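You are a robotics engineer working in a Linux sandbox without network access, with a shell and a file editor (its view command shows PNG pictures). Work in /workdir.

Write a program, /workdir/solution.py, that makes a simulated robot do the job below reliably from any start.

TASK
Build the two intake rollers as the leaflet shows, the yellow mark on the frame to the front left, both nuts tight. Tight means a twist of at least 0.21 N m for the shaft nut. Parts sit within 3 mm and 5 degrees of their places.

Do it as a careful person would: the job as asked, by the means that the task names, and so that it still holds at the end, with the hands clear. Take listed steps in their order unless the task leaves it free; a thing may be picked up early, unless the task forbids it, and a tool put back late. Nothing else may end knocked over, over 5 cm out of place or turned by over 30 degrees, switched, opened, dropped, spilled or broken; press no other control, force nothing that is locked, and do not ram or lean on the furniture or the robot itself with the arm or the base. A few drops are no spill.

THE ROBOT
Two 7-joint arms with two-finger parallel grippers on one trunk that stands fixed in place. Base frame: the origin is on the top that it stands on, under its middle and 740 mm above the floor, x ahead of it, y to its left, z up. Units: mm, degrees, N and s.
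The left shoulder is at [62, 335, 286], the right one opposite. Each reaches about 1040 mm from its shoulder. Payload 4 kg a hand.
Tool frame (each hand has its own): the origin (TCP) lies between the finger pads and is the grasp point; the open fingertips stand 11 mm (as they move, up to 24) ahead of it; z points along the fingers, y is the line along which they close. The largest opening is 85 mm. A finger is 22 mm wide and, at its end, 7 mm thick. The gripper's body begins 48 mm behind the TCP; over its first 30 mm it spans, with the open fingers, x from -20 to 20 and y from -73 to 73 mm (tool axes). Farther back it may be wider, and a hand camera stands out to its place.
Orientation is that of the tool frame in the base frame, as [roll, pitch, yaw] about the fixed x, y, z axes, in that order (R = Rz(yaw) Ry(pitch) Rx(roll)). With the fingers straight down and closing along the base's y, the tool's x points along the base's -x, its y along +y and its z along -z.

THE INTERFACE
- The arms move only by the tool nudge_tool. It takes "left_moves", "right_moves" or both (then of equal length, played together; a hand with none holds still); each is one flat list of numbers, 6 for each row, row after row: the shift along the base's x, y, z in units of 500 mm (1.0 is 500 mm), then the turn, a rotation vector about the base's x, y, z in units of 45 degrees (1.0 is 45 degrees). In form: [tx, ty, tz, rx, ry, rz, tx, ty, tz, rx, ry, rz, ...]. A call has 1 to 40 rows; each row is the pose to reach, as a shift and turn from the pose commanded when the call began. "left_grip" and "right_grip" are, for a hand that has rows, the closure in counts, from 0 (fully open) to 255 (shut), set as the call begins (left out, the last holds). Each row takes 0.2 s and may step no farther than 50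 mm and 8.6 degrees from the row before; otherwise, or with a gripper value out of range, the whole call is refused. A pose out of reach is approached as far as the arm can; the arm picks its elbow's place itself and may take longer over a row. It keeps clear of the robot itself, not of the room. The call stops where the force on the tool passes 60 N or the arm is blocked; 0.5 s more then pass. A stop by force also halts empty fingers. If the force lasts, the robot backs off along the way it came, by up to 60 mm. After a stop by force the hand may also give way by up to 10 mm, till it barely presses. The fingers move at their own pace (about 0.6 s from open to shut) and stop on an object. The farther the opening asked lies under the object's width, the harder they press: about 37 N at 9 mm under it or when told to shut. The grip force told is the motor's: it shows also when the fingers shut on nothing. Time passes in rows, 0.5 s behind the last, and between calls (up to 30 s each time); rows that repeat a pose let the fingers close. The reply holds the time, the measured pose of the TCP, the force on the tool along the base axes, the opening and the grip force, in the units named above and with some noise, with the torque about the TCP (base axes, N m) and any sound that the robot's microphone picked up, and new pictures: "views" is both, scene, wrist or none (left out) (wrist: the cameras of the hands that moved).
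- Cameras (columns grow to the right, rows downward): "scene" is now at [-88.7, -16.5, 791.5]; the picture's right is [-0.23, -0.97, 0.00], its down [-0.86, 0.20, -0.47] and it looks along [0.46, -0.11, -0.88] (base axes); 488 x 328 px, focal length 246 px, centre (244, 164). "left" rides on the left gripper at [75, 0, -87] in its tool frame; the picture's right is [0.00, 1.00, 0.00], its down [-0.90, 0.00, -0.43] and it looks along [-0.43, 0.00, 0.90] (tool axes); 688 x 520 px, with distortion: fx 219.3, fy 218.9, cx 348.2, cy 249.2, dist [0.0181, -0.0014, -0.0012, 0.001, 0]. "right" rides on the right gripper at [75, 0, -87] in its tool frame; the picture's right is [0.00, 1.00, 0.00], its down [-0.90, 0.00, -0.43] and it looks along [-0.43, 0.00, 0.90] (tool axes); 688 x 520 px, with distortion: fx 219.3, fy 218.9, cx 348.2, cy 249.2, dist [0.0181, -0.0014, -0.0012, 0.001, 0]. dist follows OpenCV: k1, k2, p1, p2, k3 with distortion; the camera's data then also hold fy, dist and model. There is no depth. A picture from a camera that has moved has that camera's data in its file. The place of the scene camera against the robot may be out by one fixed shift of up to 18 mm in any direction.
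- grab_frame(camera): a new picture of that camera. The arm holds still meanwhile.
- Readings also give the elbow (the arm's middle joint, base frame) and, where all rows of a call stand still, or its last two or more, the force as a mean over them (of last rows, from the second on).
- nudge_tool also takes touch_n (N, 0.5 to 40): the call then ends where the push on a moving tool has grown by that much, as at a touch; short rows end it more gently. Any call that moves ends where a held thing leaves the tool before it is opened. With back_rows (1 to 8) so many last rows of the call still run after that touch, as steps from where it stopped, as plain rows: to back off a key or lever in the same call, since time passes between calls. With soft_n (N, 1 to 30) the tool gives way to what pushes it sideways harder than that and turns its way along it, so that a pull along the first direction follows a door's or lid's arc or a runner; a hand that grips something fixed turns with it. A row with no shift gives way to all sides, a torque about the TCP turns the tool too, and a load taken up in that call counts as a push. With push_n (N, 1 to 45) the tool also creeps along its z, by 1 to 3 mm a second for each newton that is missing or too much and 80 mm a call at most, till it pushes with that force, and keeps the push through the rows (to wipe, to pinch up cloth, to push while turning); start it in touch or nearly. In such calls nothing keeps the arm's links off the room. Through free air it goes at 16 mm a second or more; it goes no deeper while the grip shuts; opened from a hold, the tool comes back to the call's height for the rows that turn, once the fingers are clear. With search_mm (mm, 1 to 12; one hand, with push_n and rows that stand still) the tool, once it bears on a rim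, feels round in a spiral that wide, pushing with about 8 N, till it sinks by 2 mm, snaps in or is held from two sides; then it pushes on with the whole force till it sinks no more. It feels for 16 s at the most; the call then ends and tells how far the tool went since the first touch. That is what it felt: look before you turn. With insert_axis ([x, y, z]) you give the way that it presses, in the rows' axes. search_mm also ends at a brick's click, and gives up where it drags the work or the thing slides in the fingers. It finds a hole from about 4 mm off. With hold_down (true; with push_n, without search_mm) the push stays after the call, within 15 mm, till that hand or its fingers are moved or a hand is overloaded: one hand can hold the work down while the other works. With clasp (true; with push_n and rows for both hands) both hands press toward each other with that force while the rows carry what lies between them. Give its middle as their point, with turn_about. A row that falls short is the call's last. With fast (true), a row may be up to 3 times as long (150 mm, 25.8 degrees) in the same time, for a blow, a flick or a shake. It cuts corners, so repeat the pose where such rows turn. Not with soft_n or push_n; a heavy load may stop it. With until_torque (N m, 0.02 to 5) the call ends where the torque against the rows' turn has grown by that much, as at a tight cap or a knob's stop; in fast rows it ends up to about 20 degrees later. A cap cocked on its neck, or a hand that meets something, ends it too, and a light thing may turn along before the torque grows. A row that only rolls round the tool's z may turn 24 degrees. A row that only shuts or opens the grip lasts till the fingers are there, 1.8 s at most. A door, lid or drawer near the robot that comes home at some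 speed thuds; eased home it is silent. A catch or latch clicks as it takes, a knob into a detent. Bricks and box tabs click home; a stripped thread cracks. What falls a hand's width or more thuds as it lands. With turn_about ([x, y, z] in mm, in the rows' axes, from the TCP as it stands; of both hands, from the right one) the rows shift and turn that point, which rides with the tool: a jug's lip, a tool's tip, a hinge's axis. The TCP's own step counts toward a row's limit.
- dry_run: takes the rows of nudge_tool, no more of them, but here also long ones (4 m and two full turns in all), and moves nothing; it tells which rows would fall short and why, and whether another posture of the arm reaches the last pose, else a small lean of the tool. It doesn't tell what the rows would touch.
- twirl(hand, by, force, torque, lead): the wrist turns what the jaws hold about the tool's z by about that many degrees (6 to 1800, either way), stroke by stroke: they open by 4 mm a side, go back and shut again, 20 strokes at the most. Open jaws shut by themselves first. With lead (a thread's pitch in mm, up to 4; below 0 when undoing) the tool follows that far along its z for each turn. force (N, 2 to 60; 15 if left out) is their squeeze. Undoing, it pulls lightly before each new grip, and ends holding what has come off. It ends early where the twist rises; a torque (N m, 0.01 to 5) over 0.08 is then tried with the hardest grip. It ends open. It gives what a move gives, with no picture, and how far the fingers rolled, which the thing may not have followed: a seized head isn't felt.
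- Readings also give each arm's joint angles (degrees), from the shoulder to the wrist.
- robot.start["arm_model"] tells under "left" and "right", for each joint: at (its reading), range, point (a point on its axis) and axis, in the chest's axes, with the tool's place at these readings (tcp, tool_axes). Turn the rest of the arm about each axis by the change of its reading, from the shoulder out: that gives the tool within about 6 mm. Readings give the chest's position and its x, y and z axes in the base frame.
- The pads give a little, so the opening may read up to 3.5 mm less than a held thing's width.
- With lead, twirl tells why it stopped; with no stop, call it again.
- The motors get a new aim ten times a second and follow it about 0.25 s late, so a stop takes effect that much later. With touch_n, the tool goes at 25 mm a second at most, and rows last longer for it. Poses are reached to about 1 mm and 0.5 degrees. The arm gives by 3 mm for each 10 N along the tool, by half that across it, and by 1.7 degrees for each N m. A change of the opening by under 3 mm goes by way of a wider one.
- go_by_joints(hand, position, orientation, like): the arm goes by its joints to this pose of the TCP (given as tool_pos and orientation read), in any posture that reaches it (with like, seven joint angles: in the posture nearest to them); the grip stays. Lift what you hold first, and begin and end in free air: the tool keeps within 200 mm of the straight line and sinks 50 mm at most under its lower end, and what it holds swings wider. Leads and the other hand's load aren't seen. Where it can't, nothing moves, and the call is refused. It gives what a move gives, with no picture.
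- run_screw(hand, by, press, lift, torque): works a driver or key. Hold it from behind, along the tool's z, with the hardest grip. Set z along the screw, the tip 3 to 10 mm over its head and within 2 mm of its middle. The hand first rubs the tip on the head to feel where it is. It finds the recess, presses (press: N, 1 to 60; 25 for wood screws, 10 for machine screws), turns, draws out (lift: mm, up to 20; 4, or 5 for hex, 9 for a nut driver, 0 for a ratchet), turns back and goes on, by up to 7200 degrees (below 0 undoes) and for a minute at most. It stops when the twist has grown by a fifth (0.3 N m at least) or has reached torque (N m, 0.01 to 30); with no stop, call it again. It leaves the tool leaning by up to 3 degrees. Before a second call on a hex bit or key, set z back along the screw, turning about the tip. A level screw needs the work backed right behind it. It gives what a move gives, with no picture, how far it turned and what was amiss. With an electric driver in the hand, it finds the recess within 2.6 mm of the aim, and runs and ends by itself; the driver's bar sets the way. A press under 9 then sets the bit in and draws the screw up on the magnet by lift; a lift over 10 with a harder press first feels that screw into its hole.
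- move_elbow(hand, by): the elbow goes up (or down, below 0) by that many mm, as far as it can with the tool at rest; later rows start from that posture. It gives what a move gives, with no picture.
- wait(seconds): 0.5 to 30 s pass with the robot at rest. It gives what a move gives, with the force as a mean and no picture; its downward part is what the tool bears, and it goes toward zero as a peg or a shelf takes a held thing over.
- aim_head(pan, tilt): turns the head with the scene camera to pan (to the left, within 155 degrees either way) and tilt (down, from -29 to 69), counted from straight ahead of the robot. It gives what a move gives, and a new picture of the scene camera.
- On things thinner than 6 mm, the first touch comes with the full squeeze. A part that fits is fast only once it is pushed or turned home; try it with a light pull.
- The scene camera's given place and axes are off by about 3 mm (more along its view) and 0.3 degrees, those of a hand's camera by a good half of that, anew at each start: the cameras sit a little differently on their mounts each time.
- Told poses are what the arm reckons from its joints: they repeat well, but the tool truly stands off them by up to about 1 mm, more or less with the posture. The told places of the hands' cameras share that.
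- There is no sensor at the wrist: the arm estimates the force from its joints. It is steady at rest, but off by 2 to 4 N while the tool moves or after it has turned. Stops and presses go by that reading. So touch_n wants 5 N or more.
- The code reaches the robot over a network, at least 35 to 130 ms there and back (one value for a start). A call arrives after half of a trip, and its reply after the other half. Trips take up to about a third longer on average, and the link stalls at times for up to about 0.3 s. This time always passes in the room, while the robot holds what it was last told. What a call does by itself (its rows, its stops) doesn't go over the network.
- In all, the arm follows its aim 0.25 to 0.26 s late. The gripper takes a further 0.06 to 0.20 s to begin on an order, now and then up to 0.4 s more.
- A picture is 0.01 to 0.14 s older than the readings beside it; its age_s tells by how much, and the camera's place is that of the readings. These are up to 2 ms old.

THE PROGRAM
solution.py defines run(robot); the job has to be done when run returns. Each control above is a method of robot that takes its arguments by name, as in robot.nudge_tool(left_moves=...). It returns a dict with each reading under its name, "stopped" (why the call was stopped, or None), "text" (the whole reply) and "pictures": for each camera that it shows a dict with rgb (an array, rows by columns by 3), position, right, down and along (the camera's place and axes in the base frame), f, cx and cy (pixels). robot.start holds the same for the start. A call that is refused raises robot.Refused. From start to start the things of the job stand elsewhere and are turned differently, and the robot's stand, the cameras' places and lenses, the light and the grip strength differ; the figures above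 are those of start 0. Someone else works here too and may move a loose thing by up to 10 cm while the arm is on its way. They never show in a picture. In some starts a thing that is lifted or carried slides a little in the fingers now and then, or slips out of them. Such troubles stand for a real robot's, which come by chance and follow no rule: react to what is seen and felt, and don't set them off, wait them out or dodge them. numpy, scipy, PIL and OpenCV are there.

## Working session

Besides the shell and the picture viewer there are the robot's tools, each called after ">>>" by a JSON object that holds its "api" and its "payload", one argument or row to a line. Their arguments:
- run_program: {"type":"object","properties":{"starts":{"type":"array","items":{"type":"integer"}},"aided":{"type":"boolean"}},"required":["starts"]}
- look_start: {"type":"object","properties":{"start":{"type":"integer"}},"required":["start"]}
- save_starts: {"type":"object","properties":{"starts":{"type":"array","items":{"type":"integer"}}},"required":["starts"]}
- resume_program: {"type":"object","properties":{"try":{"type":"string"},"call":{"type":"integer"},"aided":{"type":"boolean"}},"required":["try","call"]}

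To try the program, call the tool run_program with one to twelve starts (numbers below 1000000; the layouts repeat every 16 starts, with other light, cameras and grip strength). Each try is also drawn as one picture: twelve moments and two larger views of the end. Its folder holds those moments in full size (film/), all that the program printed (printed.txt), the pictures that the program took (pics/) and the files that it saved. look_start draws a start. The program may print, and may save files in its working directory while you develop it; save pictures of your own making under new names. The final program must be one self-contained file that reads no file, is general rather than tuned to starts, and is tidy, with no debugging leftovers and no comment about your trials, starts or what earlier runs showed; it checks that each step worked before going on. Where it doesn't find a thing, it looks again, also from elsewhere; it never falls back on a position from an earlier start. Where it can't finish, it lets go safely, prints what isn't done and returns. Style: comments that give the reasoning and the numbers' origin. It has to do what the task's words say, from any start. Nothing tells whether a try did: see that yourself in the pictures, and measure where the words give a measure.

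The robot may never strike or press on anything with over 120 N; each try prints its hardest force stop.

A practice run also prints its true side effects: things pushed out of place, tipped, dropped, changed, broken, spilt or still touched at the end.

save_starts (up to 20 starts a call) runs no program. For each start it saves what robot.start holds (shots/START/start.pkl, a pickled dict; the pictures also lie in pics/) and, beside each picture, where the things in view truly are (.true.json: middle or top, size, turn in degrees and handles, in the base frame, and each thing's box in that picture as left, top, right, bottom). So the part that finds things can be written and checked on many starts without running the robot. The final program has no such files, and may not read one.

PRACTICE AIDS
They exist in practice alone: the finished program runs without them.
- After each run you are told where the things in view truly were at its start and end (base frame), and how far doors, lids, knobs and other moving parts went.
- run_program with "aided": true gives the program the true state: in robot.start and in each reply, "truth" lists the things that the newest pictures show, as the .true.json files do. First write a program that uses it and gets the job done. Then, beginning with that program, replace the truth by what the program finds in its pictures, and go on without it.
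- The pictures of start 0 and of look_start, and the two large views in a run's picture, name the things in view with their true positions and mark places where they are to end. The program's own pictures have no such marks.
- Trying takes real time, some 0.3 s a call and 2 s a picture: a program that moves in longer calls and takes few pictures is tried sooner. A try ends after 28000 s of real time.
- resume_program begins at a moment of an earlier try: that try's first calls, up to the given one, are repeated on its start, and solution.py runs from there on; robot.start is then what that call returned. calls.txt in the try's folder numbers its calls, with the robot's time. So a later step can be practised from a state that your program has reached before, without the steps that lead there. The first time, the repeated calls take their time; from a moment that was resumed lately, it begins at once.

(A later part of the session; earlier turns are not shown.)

```bash
cd /workdir && cat src/h_build.py; cat dev/tail.py; cat dev/build.py; cat dev/log.sh
```

```text
# ---------------------------------------------------------------------------------------------------------------------
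# The job
# ---------------------------------------------------------------------------------------------------------------------

TOUCH = 8.0             # N; the arm's force reading is off by up to 4 while it moves
SURVEY_Z = 320.0
SURVEY = [((350, 430), (400, -130)), ((570, 400), (630, -130)), ((630, 130), (570, -400)), ((400, 130), (350, -430))]


def bottom(tool, load):
    """Height of the lower face of a part that is held level."""
    return apply(tool, load.place)[2] - HEIGHT[load.kind] / 2


class Builder:
    def __init__(self, robot):
        self.link = Link(robot)
        self.arms = (Arm(self.link, 'left'), Arm(self.link, 'right'))
        self.bench = self.planner = None
        self.last_seen = {}         # kind: where one went missing

    # Looking ---------------------------------------------------------------------------------------------------------

    def move_both(self, targets):
        count = max(len(arm.steps_to(target)) for arm, target in zip(self.arms, targets))
        steps = {arm.name: arm.steps_to(target, count=count) for arm, target in zip(self.arms, targets)}
        self.link.call('nudge_tool', **{f'{name}_moves': as_rows([*rows, rows[-1]]) for name, rows in steps.items()})

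    def survey(self):
        """Both cameras look down from four places each, well over anything on the table, and the model is set up."""
        self.move_both([shifted(arm.tool, UP * max(0, SURVEY_Z + 50 - arm.tool[2, 3])) for arm in self.arms])
        for arm, place in zip(self.arms, SURVEY[0]):
            arm.swing(backward(arm.side, pose((*place, SURVEY_Z + 50), lean(0, 10))[None], 0, 1)[0])
        shots = {arm: [] for arm in self.arms}
        for places in SURVEY:
            self.move_both([pose((*place, SURVEY_Z), lean(0, 10)) for place in places])
            for arm in self.arms:
                shots[arm].append((arm.picture(), [each.joints for each in self.arms]))
        views = []
        for arm in self.arms:
            arm.offset = mount_offset([picture for picture, _ in shots[arm]], arm.tool)
            views += [View(picture, arm.offset, WIDE_OPEN, arm.name) for picture, _ in shots[arm]]
        board = find_board(views)
        owners = [(arm, postures) for arm in self.arms for _, postures in shots[arm]]
        for view, (arm, _) in zip(views, owners):
            arm.gain = balance(view, board, arm.gain)
        self.bench = Bench(board, find_frame(views, board), find_leaflet(views, board))
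        self.planner = Planner(self.bench, self.arms)
        for view, (arm, postures) in zip(views, owners):
            self.cover(view, arm, postures)
        self.bench.parts = find_parts(views, self.bench)

    def cover(self, view, owner, postures):
        """Mark in a picture all that hides the table: the fixed things and the arms."""
        self.bench.cover(view)
        ball = unit(lattice(*[(-1, -0.4, 0.4, 1)] * 3))
        for arm, joints in zip(self.arms, postures):
            view.cover(post_points(BASE_RADIUS + 4, 0, SHOULDER[2], SHOULDER[:2] * (1, arm.side)))
            balls = arm_balls(arm.side, joints, arm.balls())[0]
            for *middle, radius, _ in balls[:16] if arm is owner else balls:
                view.cover(middle + ball * (radius + 5))

    def look(self, arm):
        """A new picture. If the hand holds a part, its pose in the fingers is measured anew."""
        view = View(arm.picture(), arm.offset, arm.opening, arm.name)
        arm.gain = balance(view, self.bench.board, arm.gain)
        if arm.load is not None:
            where, arm.load.score = locate_held(view, arm.tool, arm.load)
            log('held', arm.load.kind, apply(inverse(arm.tool), where[:3, 3]), 'moved', where[:3, 3] - apply(arm.tool, arm.load.place), turn_vector(where[:3, :3] @ (arm.tool @ arm.load.pose)[:3, :3].T), arm.load.score)  # DEV
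            arm.load.pose = inverse(arm.tool) @ where
            view.cover(SHAPES[arm.load.kind].corners(where @ np.diag([1.1, 1.1, 1, 1])))
        self.cover(view, arm, [each.joints for each in self.arms])
        return view

    def refresh(self, views, place, reach):
        """Bring the loose parts around a place up to date. Those that the views don't show are kept."""
        def local(point):
            return apply(inverse(self.bench.board), point)[:2]

        def in_sight(part):
            rim = SHAPES[part.kind].corners(part.pose)
            return max(view.sees(rim).mean() for view in views) > 0.9

        # Each posture of an arm has its own error of about 1 mm, so the board's edge is taken from these views too.
        edge = rectangle(BOARD_HALF, BOARD_TOP, 6)
        edge = edge[np.linalg.norm(edge[:, :2] - local(place), axis=1) < 200]
        board, share = fit_outline(views, self.bench.board, unhidden(edge), SLIDE, (3, 2), WOOD_EDGE)
        log('board', (board - self.bench.board)[:2, 3], share)  # DEV
        if share > 0.4:
            self.bench.board = board
        kept = [part for part in self.bench.parts
                if np.abs(local(part.place) - local(place)).max() > reach - 6 or not in_sight(part)]
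        found = find_parts(views, self.bench, local(place), (reach, reach), kept)
        self.bench.parts = kept + found
        log('found', [(p.kind, p.place, tilt_of(p.pose), yaw_of(p.pose) % 60, p.dbg) for p in found])  # DEV
        return found

    def inspect(self, plan):
        """Look at a part from two sides at close range, ending over it. Returns it as now seen, or None if it has gone."""
        arm, visit = plan.arm, plan.visit
        back = -unit((visit.work[:3, 0] + visit.work[:3, 2]) * (1, 1, 0))
        asides = [shifted(visit.hover, rot_z(angle) @ back * far + UP * high)
                  for far, high in ((80, 0), (80, 50), (50, 20)) for angle in (0, 40, -40, 75, -75)]
        arm.move(next((aside for aside in asides if self.planner.is_near(arm, [aside, visit.hover], visit.opening)), arm.tool),
                 opening=visit.opening)
        views = [self.look(arm)]
        arm.move(visit.hover)
        views.append(self.look(arm))
        for part in self.refresh(views, visit.part.place, 75):
            if part.kind == visit.part.kind and np.linalg.norm(part.place - visit.part.place) < 15:
                return part
        self.bench.parts = [part for part in self.bench.parts if part is not visit.part]
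        self.refresh(views, visit.part.place, 150)
        self.last_seen[visit.part.kind] = visit.part.place
        return None

    def search(self, kind):
        """Look over the table, starting where a part of this kind went missing, till one shows."""
        places = list(apply(self.bench.board, lattice((100, -120, -400), np.linspace(-460, 460, 5), [0])))
        if kind in self.last_seen:
            lost = self.last_seen.pop(kind) * (1, 1, 0)
            places = [lost] + sorted(places, key=lambda place: np.linalg.norm(place - lost))
        for place in places:
            tools = [pose(place + UP * high - lean(azimuth, 15) @ CAMERA - rot_z(azimuth)[:, 0] * 50, lean(azimuth, 15))
                     for azimuth in AZIMUTHS[::2] for high in (320, 420)]
            try:
                plan = self.planner.choose(self.arms, [Visit(tool, WIDE_OPEN, WIDE_OPEN, tool[2, 3] / 10, hover=0) for tool in tools])
            except Trouble:
                continue
            self.planner.travel(plan)
            plan.arm.move(plan.visit.work, opening=WIDE_OPEN)
            if any(part.kind == kind and part.score > 0.6 for part in self.refresh([self.look(plan.arm)], place, 220)):
                return

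    # Taking and setting down -----------------------------------------------------------------------------------------

    def pick(self, kind, onward):
        """Take the part of a kind that is easiest to get, once a close look has confirmed it. Returns the arm."""
        seen = None
        for _ in range(6):
            if not any(part.kind == kind for part in self.bench.parts):
                self.search(kind)
            parts = [seen] if seen else [part for part in self.bench.parts if part.kind == kind]
            if not parts:
                raise Trouble('no such part is to be seen on the table')
            plan = self.planner.choose(self.arms, [visit for part in parts for visit in grips(part)], onward)
            self.planner.travel(plan)
            if seen and not plan.way:
                self.take(plan)
                return plan.arm
            seen = self.inspect(plan)
        raise Trouble('the part is never where it was seen')

    def take(self, plan):
        arm, visit, part = plan.arm, plan.visit, plan.visit.part
        self.last_seen[part.kind] = part.place
        arm.move(shifted(visit.work, UP * 40), opening=visit.opening)
        arm.move(visit.work, pace=5, touch_n=TOUCH)
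        if arm.tool[2, 3] - visit.work[2, 3] > 2.5:
            raise Trouble('a finger met something on the way down')
        arm.grip(visit.shut - 10)
        if not -3.5 < arm.opening - visit.shut < 1.5:
            raise Trouble('the fingers did not close on the part')
        held = inverse(arm.tool) @ part.pose
        held[1, 3] = 0      # the fingers centre it, and square it to their pads
        aim = np.sign(held[1, 2]) * np.eye(3)[1] if abs(held[1, 2]) > 0.7 else unit(held[:3, 2] * (1, 0, 1))
        arm.load = Part(part.kind, nudged(held, np.r_[0, 0, 0, np.degrees(np.cross(held[:3, 2], aim))]))
        arm.load.width = arm.opening
        self.bench.parts.remove(part)
        arm.move(visit.top, pace=25)
        self.look(arm)

    def release(self, arm):
        """Open a little, and draw the hand straight up."""
        width, arm.load = arm.opening, None
        arm.grip(width + 11)
        arm.shift(UP * 30, pace=15)

    def set_down(self, arm):
        """Put the held part on a free spot of the board, on its face if the grip allows, to take it again there."""
        load, bench = arm.load, self.bench
        tilts = release_tilts(load.pose)
        upright = min(tilts.values()) < falls_upright(load.kind) + 8
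        goal = min(tilts.values()) if upright else max(tilts.values())
        angles = [angle for angle, tilt in tilts.items() if abs(tilt - goal) < 3]
        spots = apply(bench.board, lattice(np.arange(-90, 91, 20), np.arange(-310, 311, 20), [BOARD_TOP + 6]))
        room = self.planner.room(np.c_[spots, np.zeros(len(spots)), np.ones(len(spots))][:, None])[1]
        room = np.minimum(room, np.hypot(*(spots - bench.frame[:3, 3])[:, :2].T) - 120)
        visits = []
        for _ in range(4):
            spot, free = spots[room.argmax()], room.max()
            room[np.linalg.norm(spots - spot, axis=1) < 70] = -np.inf
            for azimuth, angle in product(AZIMUTHS[::2], angles):
                tool = pose(spot - lean(azimuth, angle) @ load.place, lean(azimuth, angle))
                balls = placed(arm.balls(), tool[None])[0]
                tool = shifted(tool, UP * (BOARD_TOP + 2 - (balls[:, 2] - balls[:, 3]).min()))
                clash = self.planner.room(placed(arm.balls(), tool[None]))[1][0]
                visits.append(Visit(tool, load.width + 11, load.width, 30 * ramp(free, 60, 30) + 100 * ramp(clash, 3, 0)))
        plan = self.planner.choose([arm], visits)
        self.planner.travel(plan)
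        arm.move(plan.visit.hover)
        arm.move(shifted(plan.visit.work, -UP), pace=5, touch_n=TOUCH)
        where = arm.tool @ load.pose
        self.release(arm)
        if upright:
            where = nudged(where, np.r_[0, 0, 0, unit(np.cross(face_up(where)[:3, 2], UP)) * tilt_of(face_up(where))])
        bench.parts.append(Part(load.kind, resting(bench, load.kind, where[:3, 3], where[:3, :3])))

    def fetch(self, kind, shaft):
        """Get a part into the fingers the way it goes onto its shaft. Returns the arm."""
        usual = inverse(tool_at(-UP * HEIGHT[kind] / 4, 90, 0 if kind in ('plate', 'nut') else BORE_LEAN, width_of(kind)))
        onward = {arm: self.planner.ends(arm, self.shaft_visits(kind, usual, shaft, True)) for arm in self.arms}
        for _ in range(4):
            arm = self.pick(kind, onward)
            if self.sits_well(arm.load):
                return arm
            self.set_down(arm)
        raise Trouble('the part never sat well in the fingers')

    @staticmethod
    def sits_well(load):
        """Rings have to show the camera their bore; the nut has to turn with the wrist; all have to be well on the pads."""
        held = face_up(pose(rotation=lean(0, 20)) @ load.pose)
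        bore = lean(0, 20).T @ held[:3, 2]
        if load.score < 0.3:
            return False
        if load.kind == 'plate':
            return angle_between(bore, -UP) < 12 and abs(load.place[0]) < 12
        if load.kind == 'nut':
            return angle_between(bore, -UP) < 6 and abs(load.place[0]) < 2
        return angle_between(bore, unit(CAMERA - load.place)) < 6 and angle_between(bore, lean(0, BORE_LEAN)[2]) < 8

    # Building --------------------------------------------------------------------------------------------------------

    def aimed(self, held, place, yaw):
        """The tool pose that brings a held part's middle to a place, level, at a yaw against the frame."""
        level = pose(rotation=lean(0, 20))
        return pose(place, self.bench.frame[:3, :3] @ rot_z(yaw)) @ inverse(inverse(level) @ face_up(level @ held))

    def seat(self, kind, shaft):
        """Where the middle of the next part belongs."""
        z = self.bench.stack_top(shaft) + HEIGHT[kind] / 2
        return self.bench.frame[:3, 3] + UP * z if kind == 'plate' else self.bench.shaft_place(shaft, z)

    def shaft_visits(self, kind, held, shaft, any_yaw=False):
        visits = []
        for yaw in (0, 180) if kind == 'plate' else range(30, 360, 60) if kind in WHEELS and not any_yaw else AZIMUTHS:
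            tool = self.aimed(held, self.seat(kind, shaft), yaw)
            # The camera's housing, 4 mm ahead of its lens, must stay off the stud: the lowest ring slides the rest.
            short = max(0.0, TIP_Z + 14 - apply(tool, CAMERA)[2])
            visits.append(Visit(shifted(tool, UP * short), width_of(kind) + 11, width_of(kind),
                                hover=TIP_Z + 6 - self.bench.stack_top(shaft) - short, yaw=yaw))
            if kind in ('plate', 'nut'):        # the hand steps back from there to look at the studs
                visits[-1].column[1] = visits[-1].hover @ pose((-145 if kind == 'plate' else -75, 0, 0))
        return visits

    def approach(self, arm, shaft):
        """Carry the held part to just over its stud. Returns the visit."""
        plan = self.planner.choose([arm], self.shaft_visits(arm.load.kind, arm.load.pose, shaft))
        self.planner.travel(plan)
        arm.move(plan.visit.hover, pace=15)
        return plan.visit

    def find_tip(self, arm, shaft):
        """Where this arm, in this posture, sees a stud's tip. The frame is loose, so its model follows half way."""
        expected = self.bench.shaft_place(shaft, TIP_Z)
        tip = locate_tip(self.look(arm), expected)
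        log('tip', None if tip is None else tip - expected)  # DEV
        if tip is None:
            raise Trouble('the stud is not where it should be')
        self.bench.frame = shifted(self.bench.frame, (tip - expected) / 2)
        return tip

    def sight_tip(self, arm, shaft, ahead):
        """Step till the stud is that far ahead of the plumb line from the camera, and find its tip."""
        arm.shift((self.bench.shaft_place(shaft) - apply(arm.tool, CAMERA + (ahead, 0, 0))) * (1, 1, 0), pace=25)
        return self.find_tip(arm, shaft)

    def fit_plate(self, arm, _):
        load, bench = arm.load, self.bench
        plan = self.planner.choose([arm], self.shaft_visits('plate', load.pose, 0))
        self.planner.travel(plan)
        arm.move(plan.visit.hover, pace=15)
        first, second = (self.sight_tip(arm, shaft, load.place[0] + 10) for shaft in (0, 1))
        along = second - first
        bench.frame = pose((first + second) / 2 * (1, 1, 0), rot_z(np.degrees(np.arctan2(-along[0], along[1]))))
        log('studs', np.linalg.norm(along), yaw_of(bench.frame))  # DEV

        def over(z):
            return self.aimed(load.pose, bench.frame[:3, 3] + UP * (z + HEIGHT['plate'] / 2), plan.visit.yaw)

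        for z in (TIP_Z + 6, TIP_Z + 3):
            arm.move(over(z), pace=15)
            log('plate', arm.steps_to(over(z))[-1])  # DEV
        self.look(arm)
        arm.move(over(bench.stack_top(0) - 2), pace=2, touch_n=6)
        log('plate', arm.steps_to(over(bench.stack_top(0)))[-1])  # DEV
        self.look(arm)
        if apply(arm.tool, load.place)[2] - HEIGHT['plate'] / 2 > HEX_TOP + 4:
            raise Trouble('the plate does not go over the studs')
        self.release(arm)
        for stack in bench.stacks:
            stack.append('plate')
        arm.shift(UP * (TRAVEL_Z - arm.tool[2, 3]))

    def fit_nut(self, arm, shaft):
        load, bench = arm.load, self.bench
        plan = self.planner.choose([arm], self.shaft_visits('nut', load.pose, shaft))
        self.planner.travel(plan)
        arm.move(plan.visit.hover, pace=15)
        tip = self.sight_tip(arm, shaft, 0)
        axes = lean(yaw_of(plan.visit.work), 0)
        for z in (6, 2):
            arm.move(pose(tip + UP * (z + HEIGHT['nut'] / 2) - axes @ load.place, axes), pace=15)
            log('nut', apply(arm.tool, load.place) - tip)  # DEV
        self.look(arm)
        arm.play(np.zeros((5, 6)), push_n=8, search_mm=2)
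        log('nut', apply(arm.tool, load.place) - tip)  # DEV
        self.look(arm)
        arm.load = None
        for _ in range(7):
            reply = self.link.call('twirl', hand=arm.name, by=1800, lead=1.25, torque=0.35)
            log('twirl', apply(arm.tool, load.place) - tip, arm.joints, arm.read('torque') * 100)  # DEV
            self.look(arm)
            if reply['stopped'] or reply['fingers rolled'] < 400:
                break
        arm.shift(UP * (TRAVEL_Z - arm.tool[2, 3]))
        bench.stacks[shaft].append('nut')

    def thread_ring(self, arm, shaft):
        load, bench = arm.load, self.bench
        visit = self.approach(arm, shaft)
        tip = self.find_tip(arm, shaft)
        seat = bench.stack_top(shaft)
        lowest = max(seat, bottom(visit.work, load))

        def over(z, twist=0):
            return self.aimed(load.pose, (*tip[:2], z + HEIGHT[load.kind] / 2), visit.yaw + twist)

        def is_on():
            log('entry', apply(arm.tool, load.place) - tip, bottom(arm.tool, load), arm.read('wrist_force'))  # DEV
            return bottom(arm.tool, load) < LEDGE_Z - 3.5

        if arm.move(over(HEX_TOP + 6), pace=5, touch_n=TOUCH)['stopped'] and bottom(arm.tool, load) > TIP_Z - 4:
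            raise Trouble('the ring met the stud')
        # The chamfer leads a ring on from 0.8 mm and 3 degrees off; beyond that it is found by feel.
        for twist in (0, 3, -3):
            arm.move(over(LEDGE_Z - 7, twist), pace=3, touch_n=6)
            if not is_on():
                self.rub(arm)
            if is_on():
                break
            arm.move(over(HEX_TOP + 1, -twist or 3))
        else:
            raise Trouble('the ring does not go onto the hexagon')
        for _ in range(2):
            arm.shift(UP * (lowest - (2 if lowest < seat + 1 else 0) - bottom(arm.tool, load)), pace=5, touch_n=TOUCH + 2)
            log('seat', apply(arm.tool, load.place) - tip, bottom(arm.tool, load) - seat, lowest - seat, arm.read('wrist_force'))  # DEV
            if bottom(arm.tool, load) < lowest + 3:
                break
        else:
            raise Trouble('the ring binds on the shaft')
        self.release(arm)

    @staticmethod
    def rub(arm):
        """Press down lightly and feel round in a spiral of 2 mm."""
        steps = np.zeros((25, 6))
        steps[:-1, :2] = polar(np.linspace(0.5, 2.0, 24), np.arange(24) * 50)
        arm.play(steps, push_n=4, insert_axis=[0, 0, -1])

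    def back_off(self, arm):
        """After trouble: straight up, and a look at what is under the hand."""
        if arm.load is None and arm.tool[2, 3] < TRAVEL_Z - 20:
            arm.grip(min(WIDE_OPEN, arm.opening + 10))
        place = arm.tool[:3, 3] * (1, 1, 0)
        if arm.tool[2, 3] < TRAVEL_Z - 5:
            arm.shift(UP * (TRAVEL_Z - arm.tool[2, 3]), pace=15)
        self.refresh([self.look(arm)], place, 200)

    def add(self, kind, shaft):
        for _ in range(6):
            try:
                arm = next((arm for arm in self.arms if arm.load), None) or self.fetch(kind, shaft)
                {'plate': self.fit_plate, 'nut': self.fit_nut}.get(kind, self.thread_ring)(arm, shaft)
                self.bench.stacks[shaft].append(kind)
                arm.shift(UP * (TRAVEL_Z - arm.tool[2, 3]))
                self.planner.shunned.clear()
                return
            except Trouble as trouble:
                print(f'{kind}: {trouble}')
                log('== TROUBLE', kind, trouble)  # DEV
                plan = self.planner.last
                self.planner.shunned.append((plan.arm, plan.joints[-1]))
                self.back_off(plan.arm)
        raise Trouble('gave up')

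    def build(self):
        self.survey()
        for kind, shaft in JOBS[self.bench.built:]:
            checkpoint(self)  # DEV
            self.add(kind, shaft)
        checkpoint(self)  # DEV


def run(robot):
    Builder(robot).build()


# ---- development wrapper ----
import pickle, time, traceback, base64, zlib
np.set_printoptions(precision=1, suppress=True, linewidth=250)
_N = [CALL0]
def _fmt(a):
    if isinstance(a, (float, np.floating)): return '%.2f' % a
    if isinstance(a, np.ndarray): return '[' + ' '.join('%.1f' % x for x in a.ravel()) + ']'
    if isinstance(a, (list, tuple)): return '(' + ' '.join(_fmt(x) for x in a) + ')'
    return str(a)
def log(*a):
    with open('log.txt', 'a') as f: f.write(' '.join(_fmt(x) for x in a) + '\n')
_call = Link.call
def _logged(self, control, **k):
    _N[0] += 1
    try:
        r = _call(self, control, **k)
    except Trouble as e:
        log('#%d' % _N[0], 'REFUSED', control, e); _N[0] -= REFUSED_UNCOUNTED
        with open('replies.pkl', 'ab') as f: pickle.dump((control, k, str(e)), f)
        raise
    h = k.get('hand') or k.get('camera') or ('left' if 'left_moves' in k else 'right')
    with open('replies.pkl', 'ab') as f: pickle.dump((control, k, {a: b for a, b in r.items() if a != 'pictures'}), f)
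    extra = [l for l in r['text'].split('\n') if l and not l.startswith(('left_', 'right_', 'chest', 'head', 'clock', 'left joints', 'right joints'))]
    if control == 'grab_frame' or h == 'scene': log('#%d' % _N[0], 'pic', h)
    else:
        rows = np.reshape(k.get(h + '_moves', np.zeros(6)), (-1, 6)) * (500, 500, 500, 45, 45, 45)
        log('#%d' % _N[0], 't%.0f' % r['clock'], control[:5], h, *((len(rows), rows[-1]) if control == 'nudge_tool' else ()), {a: b for a, b in k.items() if a not in ('hand', 'position', 'orientation', 'like') and 'moves' not in a} or '', '->', np.array(r[h + '_tool_pos']), 'F', np.array(r[h + '_wrist_force']), 'op', r[h + '_opening'], *((np.array(r[h + '_joint angles']) - k['like'],) if 'like' in k else ()), *extra)
    if 'truth' in r and r['truth']:
        with open('truth.pkl', 'ab') as f: pickle.dump((_N[0], r['truth']), f)
    return r
Link.call = _logged
def _part(p): return None if p is None else dict(vars(p))
def _unpart(d):
    if d is None: return None
    p = Part(d['kind'], d['pose']); vars(p).update(d); return p
def checkpoint(self):
    b = self.bench
    state = dict(bench={k: v for k, v in vars(b).items() if k != 'parts'}, parts=[_part(p) for p in b.parts], arms=[(a.offset, a.gain, _part(a.load)) for a in self.arms])
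    with open('states.pkl', 'ab') as f: pickle.dump((_N[0], state), f)
    log('== checkpoint', _N[0], [len(s) for s in b.stacks], 'clock', self.link.readings['clock'], 'real %.0f' % (time.time() - _T0[0]))
    if sum(len(s) for s in b.stacks) >= LIMIT: raise SystemError('limit')
_T0 = [0]
def _restore(self):
    s = pickle.loads(zlib.decompress(base64.b64decode(STATE)))
    self.bench = Bench(None, None, None); vars(self.bench).update(s['bench']); self.bench.parts = [_unpart(p) for p in s['parts']]
    self.planner = Planner(self.bench, self.arms)
    for a, (o, g, l) in zip(self.arms, s['arms']): a.offset, a.gain, a.load = o, g, _unpart(l)
if STATE: Builder.survey = _restore
_run = run
def run(robot):
    _T0[0] = time.time()
    with open('replies.pkl', 'ab') as f: pickle.dump(('start', {}, {a: b for a, b in robot.start.items() if a != 'pictures'}), f)
    try:
        (experiment if 'experiment' in globals() else _run)(robot)
    except Exception as e:
        log(traceback.format_exc()); print('EXC', repr(e)[:200])
    log('== end', _N[0], 'real %.0f' % (time.time() - _T0[0]))
"""build.py final | [limit=N] [resume=TRY:CALL] [exp=file]"""
import sys,glob,pickle,base64,zlib
a=dict(x.split('=') for x in sys.argv[1:] if '=' in x)
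src=''.join(open(f).read() for f in sorted(glob.glob('/workdir/src/*.py')))
def loads(p):
    out=[]
    with open(p,'rb') as f:
        while True:
            try: out.append(pickle.load(f))
            except EOFError: return out
if __name__=='__main__':
  if 'final' in sys.argv: src=''.join(l for l in src.splitlines(True) if not l.rstrip().endswith('# DEV'))
  else:
    state=None; call=0
    if 'resume' in a:
        t,call=a['resume'].split(':'); call=int(call)
        n,s=[x for x in loads(f'/workdir/runs/{t}/states.pkl') if x[0]<=int(a.get('state',call))][-1]; print('state of call',n)
        state=base64.b64encode(zlib.compress(pickle.dumps(s))).decode()
    src+=f"\nLIMIT={a.get('limit',99)}\nCALL0={call}\nREFUSED_UNCOUNTED=0\nSTATE={state!r}\n"+open('/workdir/dev/tail.py').read()
    if 'exp' in a: src+=open(a['exp']).read()
  compile(src,'solution.py','exec'); open('/workdir/solution.py','w').write(src); print(len(src.splitlines()),'lines')
#!/bin/bash
sed -e 's/ (left hand)//; s/ (right hand)//; s/: the force on the tool changed by as much.*tool got/ TOUCH/; s/, /,/g; s/  */ /g; s/-0\.0\b/0/g; s/\.0\b//g; s/nudge //; s/ left / L /; s/ right / R /; s/'"'"'//g' /workdir/runs/$1/log.txt
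```

```bash
cd /workdir && sed -n 266,276p src/e_bench.py; cat dev/rp.py dev/ed.py; ls runs | tail -30
```

```text
        where, share = settled(where, (1, 1, 0, 1, 1, 1))
        if abs(wrap(tilt_of(where), 90)) > 8:
            fits.append((where, share))
    # A wheel has edges enough to be judged by them; a plain ring has not.
    patches = [] if kind in WHEELS else [Patch(view, bench, kind, place) for view in views]
    parts = []
    for where, share in fits:
        score = np.mean([patch.explained(where) for patch in patches]) if patches else share
        if abs(wrap(tilt_of(where), 90)) > 8:       # more freedom always fits a little better
            score -= 0.01 if leans_on_something(bench, kind, where) else 0.15
        parts.append(Part(kind, where, score))
"""recorded runs: R=Run('012_start1'); R.view(call); R.builder(call)"""
from lib import *
import lib
from build import loads
class Run:
    def __init__(s,name):
        s.name=name; s.dir=f'/workdir/runs/{name}'; rs=loads(s.dir+'/replies.pkl')
        s.c0=int([l for l in open(s.dir+'/solution.py') if l.startswith('CALL0=')][0][6:])
        s.calls={s.c0+i:r for i,r in enumerate(rs)}
        n=sum(r[0]=='grab_frame' for r in rs)
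        files=sorted(glob.glob(s.dir+'/pics/*.png'),key=lambda f:int(os.path.basename(f).split('_')[0]))[-n:]
        s.files=dict(zip([c for c,r in s.calls.items() if r[0]=='grab_frame'],files))
        s.states=loads(s.dir+'/states.pkl') if os.path.exists(s.dir+'/states.pkl') else []
    def pic(s,c): return cam.load(s.files[c][:-4])
    def reply(s,c):
        r=s.calls[c][2]
        if isinstance(r,str): return r
        r=dict(r)
        if c in s.files: r['pictures']={s.calls[c][1]['camera']:s.pic(c)}
        return r
    def readings(s,c):
        out={}
        for i in range(s.c0,c+1):
            if not isinstance(s.calls[i][2],str): out.update(s.calls[i][2])
        return out
    def builder(s,c):
        """builder with the last saved state and a robot that replays from call c+1 on"""
        class Robot:
            class Refused(Exception): pass
            start=s.readings(c); n=c
            def __getattr__(r,name):
                def f(**k):
                    r.n+=1
                    if r.n not in s.calls or s.calls[r.n][0]!=name: raise SystemExit(f'replay diverged at {r.n}')
                    x=s.reply(r.n)
                    if isinstance(x,str): raise r.Refused(x)
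                    return x
                return f
        b=Builder(Robot()); st=[x[1] for x in s.states if x[0]<=c]
        if st:
            st=pickle.loads(pickle.dumps(st[-1]))
            def un(d):
                if d is None: return None
                p=Part(d['kind'],d['pose']); vars(p).update(d); return p
            b.bench=Bench(None,None,None); vars(b.bench).update(st['bench']); b.bench.parts=[un(p) for p in st['parts']]; b.planner=Planner(b.bench,b.arms)
            for a,(o,g,l) in zip(b.arms,st['arms']): a.offset,a.gain,a.load=o,g,un(l)
        return b
    def view(s,c):
        b=s.builder(c-1); arm=b.arms[s.calls[c][1]['camera']=='right']; arm.load=None
        v=b.look(arm); v.tool=arm.tool; v.b=b; v.arm=arm; return v
if __name__=='__main__':   # rp.py cols scale crop TRY:call,call ...
    ims=[]
    for a in sys.argv[4:]:
        t,cs=a.split(':'); R=Run(t)
        for c in eval('['+cs+']'):
            im=R.pic(c)['rgb']
            if sys.argv[3]!='-': x0,y0,x1,y1=map(int,sys.argv[3].split(',')); im=im[y0:y1,x0:x1]
            sc=float(sys.argv[2]); ims.append(label(cv2.resize(im,None,fx=sc,fy=sc,interpolation=cv2.INTER_CUBIC if sc>1 else cv2.INTER_AREA),f'{t} #{c}'))
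    sheet(ims,int(sys.argv[1]))
def sub(f,*pairs):
    f='/workdir/src/'+f; s=open(f).read()
    for a,b in zip(pairs[::2],pairs[1::2]):
        assert s.count(a)==1,(f,a,s.count(a)); s=s.replace(a,b)
    open(f,'w').write(s)
def span(f,a,b,new):
    """replace from the start of a up to (not including) b"""
    f='/workdir/src/'+f; s=open(f).read(); assert s.count(a)==1,(a,s.count(a)); i=s.index(a); j=s.index(b,i+1) if b else len(s)
    open(f,'w').write(s[:i]+new+s[j:])
011_start10
011_start11
011_start12
011_start13
011_start14
011_start15
011_start3
011_start5
011_start6
011_start7
011_start9
012_start0
012_start1
012_start2
012_start3
013_start0
013_start1
013_start2
013_start3
014_start3
015_start3
016_start3
017_start20
017_start21
017_start22
017_start23
017_start24
017_start25
017_start26
017_start27
```

```bash
cd /workdir && for s in 20 21 24 25 26 27; do echo "=== $s"; dev/log.sh 017_start$s | grep -n -E "TROUBLE|REFUSED" | cut -c1-260; done
```

```text
=== 20
106:== TROUBLE green the part L the fingers
436:== TROUBLE short the arm fell short of a pose
=== 21
110:== TROUBLE long the part is never where it was seen
233:== TROUBLE green the fingers did not close on the part
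664:== TROUBLE short the ring does not go onto the hexagon
707:== TROUBLE long no hand finds a clear way to it
713:== TROUBLE long no hand finds a clear way to it
717:== TROUBLE long no hand finds a clear way to it
721:== TROUBLE long no hand finds a clear way to it
725:== TROUBLE long no hand finds a clear way to it
729:== TROUBLE long no hand finds a clear way to it
=== 24
315:== TROUBLE short the fingers did not close on the part
331:== TROUBLE short no hand finds a clear way to it
372:== TROUBLE short no hand finds a clear way to it
390:== TROUBLE short no hand finds a clear way to it
396:== TROUBLE short no hand finds a clear way to it
400:== TROUBLE short no hand finds a clear way to it
=== 25
39:== TROUBLE long no hand finds a clear way to it
311:== TROUBLE short the fingers did not close on the part
418:== TROUBLE short the part is never where it was seen
483:== TROUBLE short no hand finds a clear way to it
489:== TROUBLE short no hand finds a clear way to it
493:== TROUBLE short no hand finds a clear way to it
497:== TROUBLE short no hand finds a clear way to it
501:== TROUBLE short no hand finds a clear way to it
=== 26
266:#170 REFUSED go_by_joints go_by_joints was refused: it found no way there; nothing moved
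267:== TROUBLE green go_by_joints was refused: it found no way there; nothing moved
423:== TROUBLE orange the ring binds on the shaft
430:#270 REFUSED go_by_joints go_by_joints was refused: it found no way there; nothing moved
431:== TROUBLE orange go_by_joints was refused: it found no way there; nothing moved
438:#273 REFUSED go_by_joints go_by_joints was refused: it found no way there; nothing moved
439:== TROUBLE orange go_by_joints was refused: it found no way there; nothing moved
445:#275 REFUSED go_by_joints go_by_joints was refused: it found no way there; nothing moved
446:== TROUBLE orange go_by_joints was refused: it found no way there; nothing moved
=== 27
371:== TROUBLE short the ring binds on the shaft
383:== TROUBLE short the stud is not where it should be
390:#245 REFUSED go_by_joints go_by_joints was refused: it found no way there; nothing moved
391:== TROUBLE short go_by_joints was refused: it found no way there; nothing moved
397:#247 REFUSED go_by_joints go_by_joints was refused: it found no way there; nothing moved
398:== TROUBLE short go_by_joints was refused: it found no way there; nothing moved
409:== TROUBLE short the stud is not where it should be
417:#255 REFUSED go_by_joints go_by_joints was refused: it found no way there; nothing moved
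418:== TROUBLE short go_by_joints was refused: it found no way there; nothing moved
```

```bash
cd /workdir && dev/log.sh 017_start26 | sed -n '255,275p;408,456p' | cut -c1-260; echo; dev/log.sh 017_start27 | sed -n '335,420p' | cut -c1-260
```

```text
board [-0.2 0.2] 0.74
found ((green [544.9 172.7 21.5] 0.00 19.64 (0.77 0.79)))
travel R [547.1 168.9 38.5] cost 0.00 [0] () [30 59 0 38 -38 85 94] [30 70 0 49 -42 68 109]
#164 t279 R 2 [1.4 1.1 -20.7 0 0.3 -0.1] {right_grip: 62} -> [547.9 169 77.9] F [-1.2 0 -0.7] op 64.80
#165 t281 R 9 [-0.8 -0.1 -39.4 0.3 -0.2 0] {touch_n: 8} -> [547.1 168.6 38.9] F [0.4 0.4 -1.2] op 64.80
#166 t283 R 2 [0 0 0 0 0 0] {right_grip: 132} -> [547.1 168.6 38.9] F [0.3 0.3 0] op 50.00
#167 t285 R 9 [0 0.3 189.1 -0.2 -0.1 0] -> [547.2 168.5 227.6] F [-0.5 -0.2 0] op 50.00
#168 pic right
held green [-7.5 -0.4 17.2] moved [-0.4 -0.1 -0.7] [0 0 -1.2] 0.69
travel R [518 37.9 101.1] cost 0.00 [0.7] (1 1) [58 41 0 74 -139 -71 73] [58 51 0 81 -134 -59 60]
#169 t290 go_by R -> [663.6 356.3 382.9] F [-1.1 0 -2.4] op 50.00 [-1.4 0.3 -3.2 0 2.5 -1.2 0]
#170 REFUSED go_by_joints go_by_joints was refused: it found no way there; nothing moved
== TROUBLE green go_by_joints was refused: it found no way there; nothing moved
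#171 pic right
held green [-7.2 -0.3 16.1] moved [-0.4 -0.8 0.6] [-0.4 -0.3 0.6] 0.78
board [0 0] 0.00
found ()
travel R [518.3 37.8 100.1] cost 0.00 [0.9] (1 1 1) [58 41 0 74 41 72 -108] [58 51 0 80 46 60 -120]
#172 t296 go_by R -> [473.9 275.6 199.2] F [0.1 -1.4 -1.7] op 50.00 [-0.1 0.1 0.4 0 -0.5 0 0.4]
#173 t299 go_by R -> [474.1 146.4 169.6] F [-0.7 -1.2 -2.8] op 50.00 [0.3 -0.1 0.7 0.3 -0.6 -0.5 0.7]
#174 t302 go_by R -> [518.4 37.3 227.5] F [-1 -1.6 -3.1] op 50.00 [0.7 -0.1 1.5 0.3 -0.8 -0.7 0.5]
travel R [523.2 30.5 140.4] cost 0.00 [0] (2) [19 34 0 88 133 -56 -79] [19 41 0 93 125 -48 -67]
#260 t455 R 7 [-234.2 27.7 0.1 -10.4 -20.7 34.3] -> [523.1 30.6 228.3] F [-0.5 1 -0.2] op 50.70
#261 t456 R 3 [0.1 -0.1 -17.1 0 -0.1 -0.1] -> [523 30.4 210.6] F [0.2 1.9 0.8] op 50.70
#262 pic right
held orange [-11.7 -0.4 22.6] moved [-0.4 0.2 0.8] [-0.7 -0.1 -3.4] 0.71
tip [-0.1 0.3 0]
#263 t458 R 5 [0.9 -0.1 -19.3 0.7 -0.1 3.2] {touch_n: 8} -> [524.4 30 191.9] F [-0.3 0.2 -0.3] op 50.70
#264 t460 R 7 [-0.5 0.3 -17.6 0.2 0.4 0.2] {touch_n: 6} -> [523.5 29.9 179.6] F [-0.1 -1 -2.6] op 50.70 stopped in row 7 TOUCH
entry [-0.4 -0.3 -15.2] 145.28 [-0.1 -1 -2.6]
#265 t465 R 25 [0 0 0 0 0 0] {push_n: 4,insert_axis: [0,0,-1]} -> [523.5 30 163.3] F [-0.8 -1.4 -0.1] op 50.70
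entry [-0.4 -0.2 -31.5] 128.98 [-0.8 -1.4 -0.1]
#266 t466 R 6 [0 0 -25 0 0 0] {touch_n: 10} -> [523.5 30 163.1] F [2.2 1.1 -0.5] op 50.70 stopped in row 3 TOUCH
seat [-0.3 -0.2 -31.7] 23.58 0.81 [2.2 1.1 -0.5]
#267 t468 R 6 [0 0 -24.8 0 0 0] {touch_n: 10} -> [523.6 30.1 145.8] F [0.4 -1.3 -2] op 50.70 stopped in row 6 TOUCH
seat [-0.3 -0.1 -49] 6.28 0.81 [0.4 -1.3 -2]
== TROUBLE orange the ring binds on the shaft
#268 t470 R 7 [0 0 82.2 0 0 0] -> [523.4 29.8 229] F [-0.1 -1 -0.3] op 50.70
#269 pic right
held orange [-11.9 -0.3 22.9] moved [0.1 0 -0.4] [0.2 0 0.4] 0.68
board [-0.3 0.3] 0.88
found ()
travel R [517.7 37.6 139.9] cost 0.00 [0] (1 1) [58 37 0 82 45 63 -105] [58 44 0 88 51 55 -115]
#270 REFUSED go_by_joints go_by_joints was refused: it found no way there; nothing moved
== TROUBLE orange go_by_joints was refused: it found no way there; nothing moved
#271 pic right
held orange [-11.9 -0.3 22.7] moved [0 -0.1 0.1] [0 0 0.2] 0.68
board [-0.1 0.1] 0.87
found ()
travel R [523.7 30.3 139.8] cost 0.00 [0] (1 1 1 1) [19 35 0 86 -47 58 103] [19 42 0 92 -54 50 114]
#272 t475 go_by R -> [755 20.3 339.2] F [-1.6 -0.8 0.1] op 50.70 [0.8 0 1.5 -0.3 1.4 -0.7 -1.8]
#273 REFUSED go_by_joints go_by_joints was refused: it found no way there; nothing moved
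== TROUBLE orange go_by_joints was refused: it found no way there; nothing moved
#274 pic right
held orange [-10.9 -0.6 21.2] moved [-1.5 -0.2 1.1] [-0.2 0 0.2] 0.73
board [0 2] 0.95
found ((nut [734.8 241.3 19] 0.00 0.83 (0.92 0.84)))
travel R [523.9 30.6 138] cost 0.00 [0] (1 1) [-17 53 -70 86 19 48 53] [-17 63 -70 92 32 40 48]
#275 REFUSED go_by_joints go_by_joints was refused: it found no way there; nothing moved
== TROUBLE orange go_by_joints was refused: it found no way there; nothing moved
#276 pic right
held orange [-11 -0.7 21.3] moved [0 0.1 -0.1] [-0.1 0 -0.1] 0.72
board [0.2 -0.2] 0.92
found ((nut [735.1 241.4 19] 0.00 0.66 (0.92 0.86)))
travel R [517.8 37.2 138.1] cost 0.00 [0] (1 1) [58 37 0 82 -135 -63 75] [58 44 0 88 -129 -55 64]
#277 t483 go_by R -> [756.8 93 509.8] F [-0.8 -1 -1.3] op 50.70 [0.9 -0.1 1.5 0 0 0.5 -1.1]
#278 t489 go_by R -> [517.8 37.4 228.4] F [-0.9 -2.4 -0.4] op 50.70 [-1.9 0 -3.1 0 1.9 -0.9 -1]
#279 t490 R 3 [0 -0.2 -19.5 -0.1 0 -0.1] -> [518.2 36.2 208.3] F [-1.6 -1.9 -1] op 50.70
#280 pic right
held orange [-11.8 0.6 22.3] moved [-0.6 -1.2 -1.3] [-0.1 -0.1 -0.5] 0.69

#216 pic right
#217 t375 R 4 [39.1 70.1 0.1 -0.4 -0.2 0] -> [732.3 -24.6 92.7] F [1.5 -0.4 -1] op 36.00
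#218 pic right
board [1.1 -1.1] 0.97
found ((orange [723.6 64.2 21.5] 0.00 29.71 (0.85 0.89)) (short [694.6 -62.3 10.6] 90.00 41.22 (0.57 0.75)) (short [732.1 -16.5 6.4] 0.00 0.24 (0.67 0.59)))
#219 t377 R 5 [0 0 135.3 0 0 0] -> [731.6 -24.5 228.7] F [0.6 0.8 0.7] op 36.00
#220 t381 go_by R -> [580.1 -671.4 458.3] F [-0.5 -0.9 1.2] op 36.00 [0.3 0 0.9 0.2 -1 0.5 0.9]
travel L [727.8 -11.7 28.6] cost 14.57 [5.2] (1) [37 47 35 70 118 -48 -116] [38 64 35 78 86 -40 -86]
#221 t385 go_by L -> [727.6 -12 227.4] F [2.1 -1.5 -0.5] op 35.70 [0.4 -1.1 -0.2 1.3 0.6 0.7 0]
#222 t387 L 6 [-53.4 59.8 -138.8 0 0.2 -0.2] {left_grip: 148} -> [674.5 48.1 89.4] F [1 -2.9 -1.3] op 35.10
#223 pic left
#224 t389 L 4 [53.3 -59.8 -0.8 0 -0.1 0.3] -> [727.4 -11.9 88.8] F [-1.4 -2.9 -0.7] op 35.70
#225 pic left
board [-0.9 0.9] 0.63
found ((short [694.1 -61.3 10.6] 90.00 40.61 (0.67 0.89)) (short [730.9 -14.8 9.2] 16.32 59.62 (0.79 0.74)))
travel L [731.4 -14.3 32.4] cost 0.00 [0] () [33 56 35 40 137 -73 -140] [36 68 35 55 124 -53 -126]
#226 t391 L 4 [4 -2.4 -16.4 10.9 12 -1.2] {left_grip: 148} -> [731.4 -14.2 71.6] F [1.8 -3.9 -0.7] op 35.70
#227 t393 L 9 [0 -0.1 -39.2 0.2 -0.1 0] {touch_n: 8} -> [732 -14.4 32.5] F [-1.9 2.2 0.4] op 35.10
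#228 t395 L 2 [0 0 0 0 0 0] {left_grip: 220} -> [732.1 -14.4 32.7] F [-1.9 2.4 0.5] op 21.60
#229 t397 L 9 [-0.7 0.1 195.3 0.2 0 0] -> [731 -13.9 227.8] F [-1.3 1 -1.4] op 21.60
#230 pic left
held short [-4.6 0.1 18.3] moved [2.1 -2.4 4.8] [2.5 2.2 -0.1] 0.53
travel L [526.2 43 115.6] cost 0.00 [234.5] (1) [10 37 0 83 136 -71 -65] [10 47 0 89 131 -60 -53]
#231 t402 go_by L -> [526.1 42.6 228.3] F [0.1 1.7 -2.1] op 21.60 [1.2 0 2.2 -0.2 -1.2 -1.1 0.5]
#232 t403 L 3 [0.1 0.4 -29.2 0 -0.3 -0.1] -> [525.9 43.6 198.9] F [0.3 3.4 -1.3] op 21.60
#233 pic left
held short [-4.1 0.2 17.8] moved [-0.1 0 0.7] [-19.7 4 6.8] 0.42
tip [-0.6 0.5 0]
#234 t404 L 5 [-0.8 -6.3 -17.5 19.8 -3.9 -6.9] {touch_n: 8} -> [525.6 36.9 181.4] F [-2.8 -1.2 1.8] op 21.60
#235 t406 L 7 [-0.5 0.4 -17 -0.2 0.1 0] {touch_n: 6} -> [524.5 36.5 164.5] F [-0.8 -1.8 -1.2] op 21.60
entry [-0.7 -0.8 -23.5] 140.14 [-0.8 -1.8 -1.2]
entry [-0.7 -0.8 -23.5] 140.14 [-0.8 -1.8 -1.2]
#236 t409 L 11 [0 0 -48.9 0 0 0] {touch_n: 10} -> [524.1 36.6 124.7] F [-2.1 -0.7 2.4] op 21.60 stopped in row 11 TOUCH
seat [-1 -0.8 -63.3] 7.84 0.73 [-2.1 -0.7 2.4]
#237 t410 L 3 [0 0 -9.1 0 0 0] {touch_n: 10} -> [524.2 36.5 124.5] F [0.3 -0.7 0.5] op 21.60 stopped in row 3 TOUCH
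seat [-0.9 -0.9 -63.5] 7.64 0.73 [0.3 -0.7 0.5]
== TROUBLE short the ring binds on the shaft
#238 t412 L 8 [0 0 103.5 0 0 0] -> [524.3 36.7 227.8] F [0.4 -1.1 -1.5] op 21.60
#239 pic left
held short [-8.9 -0.7 25.2] moved [1.2 1.4 -8.6] [0.8 -0.3 0.2] 0.73
board [0.1 -0.1] 0.59
found ((short [693.9 -62.1 10.6] 90.00 40.72 (0.66 0.87)) (short [460.2 -82.4 38.4] 90.00 52.44 (0.55 0.69)) (long [708.4 -47.6 10.6] 90.00 13.51 (0.34 0.63)))
travel L [523 36.2 125.5] cost 0.00 [15.7] (1) [50 27 35 96 141 -49 -126] [49 37 35 104 122 -39 -107]
#240 t416 go_by L -> [522.8 35.9 227.9] F [-0.4 -1.6 0.6] op 21.60 [0.6 -1 0.5 1 0.4 0 0.1]
#241 t417 L 3 [0.2 0.3 -18.9 0 0.1 0.1] -> [522.5 37 208.7] F [0.8 -1.7 1.2] op 21.60
#242 pic left
held short [-7.6 -0.1 24.1] moved [0 -1 1.5] [-0.3 -0.2 -0.1] 0.74
tip None
== TROUBLE short the stud is not where it should be
#243 t419 L 3 [0 0 19.3 0 0 0] -> [522.5 37.1 228.8] F [-0.7 -0.5 -1.8] op 21.60
#244 pic left
held short [-8.5 -0.2 25.2] moved [-0.1 0.4 -1.4] [0.3 0.2 0.1] 0.75
board [0.1 -0.1] 0.81
found ((orange [722.8 64.7 21.5] 0.00 30.09 (0.86 0.85)) (short [694 -62.3 10.6] 90.00 40.14 (0.65 0.88)) (short [461.1 -82.9 38.4] 90.00 54.52 (0.58 0.58)) (long [704.3 -50.2 14] 71.99 29.58 (0.35 0.58)))
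travel L [521.6 34.6 125.4] cost 0.00 [16.4] (1 1) [44 31 0 85 25 60 -89] [44 38 0 93 30 46 -98]
#245 REFUSED go_by_joints go_by_joints was refused: it found no way there; nothing moved
== TROUBLE short go_by_joints was refused: it found no way there; nothing moved
#246 pic left
held short [-8.7 -0.3 25.6] moved [0 0 -0.4] [0.1 0.1 0] 0.74
board [0.1 -0.1] 0.80
found ((orange [722.8 64.7 21.5] 0.00 30.19 (0.85 0.80)) (short [694 -62.3 10.6] 90.00 40.69 (0.65 0.89)) (short [456.1 -83.7 38.6] 90.00 11.71 (0.57 0.56)) (long [704.1 -50.3 14.1] 71.09 30.86 (0.36 0.59)))
travel L [523.9 36.7 125.8] cost 0.00 [16.4] (1 1) [21 28 0 89 -24 54 67] [21 36 0 97 -31 40 77]
#247 REFUSED go_by_joints go_by_joints was refused: it found no way there; nothing moved
== TROUBLE short go_by_joints was refused: it found no way there; nothing moved
#248 pic left
held short [-8.4 -0.4 25.3] moved [0.1 -0.1 0.4] [-0.1 -0.1 -0.1] 0.74
board [-0.1 0.1] 0.81
found ((orange [722.8 64.7 21.5] 0.00 30.05 (0.87 0.87)) (short [694 -62.2 10.6] 90.00 40.93 (0.67 0.88)) (long [703.9 -50.5 14.1] 70.67 30.89 (0.34 0.59)))
travel L [524.6 36.5 125.4] cost 0.00 [16.2] (1) [53 50 70 78 114 -94 -65] [54 60 70 86 105 -89 -56]
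#249 t426 go_by L -> [525.2 36.8 228.2] F [0.6 -1.5 0.3] op 21.60 [0.7 -2.8 -1.8 1.4 2.8 1.6 -0.7]
#250 t428 L 3 [-0.6 -0.3 -19.3 0 0.1 0.1] -> [524 35.8 208.4] F [0.8 -0.3 1.9] op 21.60
#251 pic left
held short [-8.6 -0.4 25] moved [0.1 0.3 0.2] [-0.1 0 0] 0.73
tip None
== TROUBLE short the stud is not where it should be
#252 t429 L 3 [0 0 19.6 0 0 0] -> [523.8 36.3 228.5] F [0.6 -0.4 -2.9] op 21.60
#253 pic left
held short [-8.4 -0.5 24.6] moved [0.1 -0.1 0.4] [0.1 0 0] 0.72
board [0.1 -0.1] 0.64
found ((orange [722.8 64.7 21.5] 0.00 29.88 (0.84 0.90)) (short [694.2 -62.1 10.6] 90.00 40.48 (0.64 0.88)) (long [678.5 -82.7 10.6] 90.00 42.16 (0.43 0.59)))
travel L [525.2 35.3 124.8] cost 0.00 [15.9] (1 1 1 1) [23 48 0 53 -17 95 125] [23 53 0 62 -17 81 129]
#254 t434 go_by L -> [816.2 -40.2 363.7] F [-2.1 1.7 -0.8] op 21.60 [-0.7 -1.9 -2.4 0.9 2 1.1 0.4]
#255 REFUSED go_by_joints go_by_joints was refused: it found no way there; nothing moved
== TROUBLE short go_by_joints was refused: it found no way there; nothing moved
#256 pic left
held short [-8.6 0 24.6] moved [0 0.3 -0.4] [-0.1 0.1 -0.7] 0.83
```

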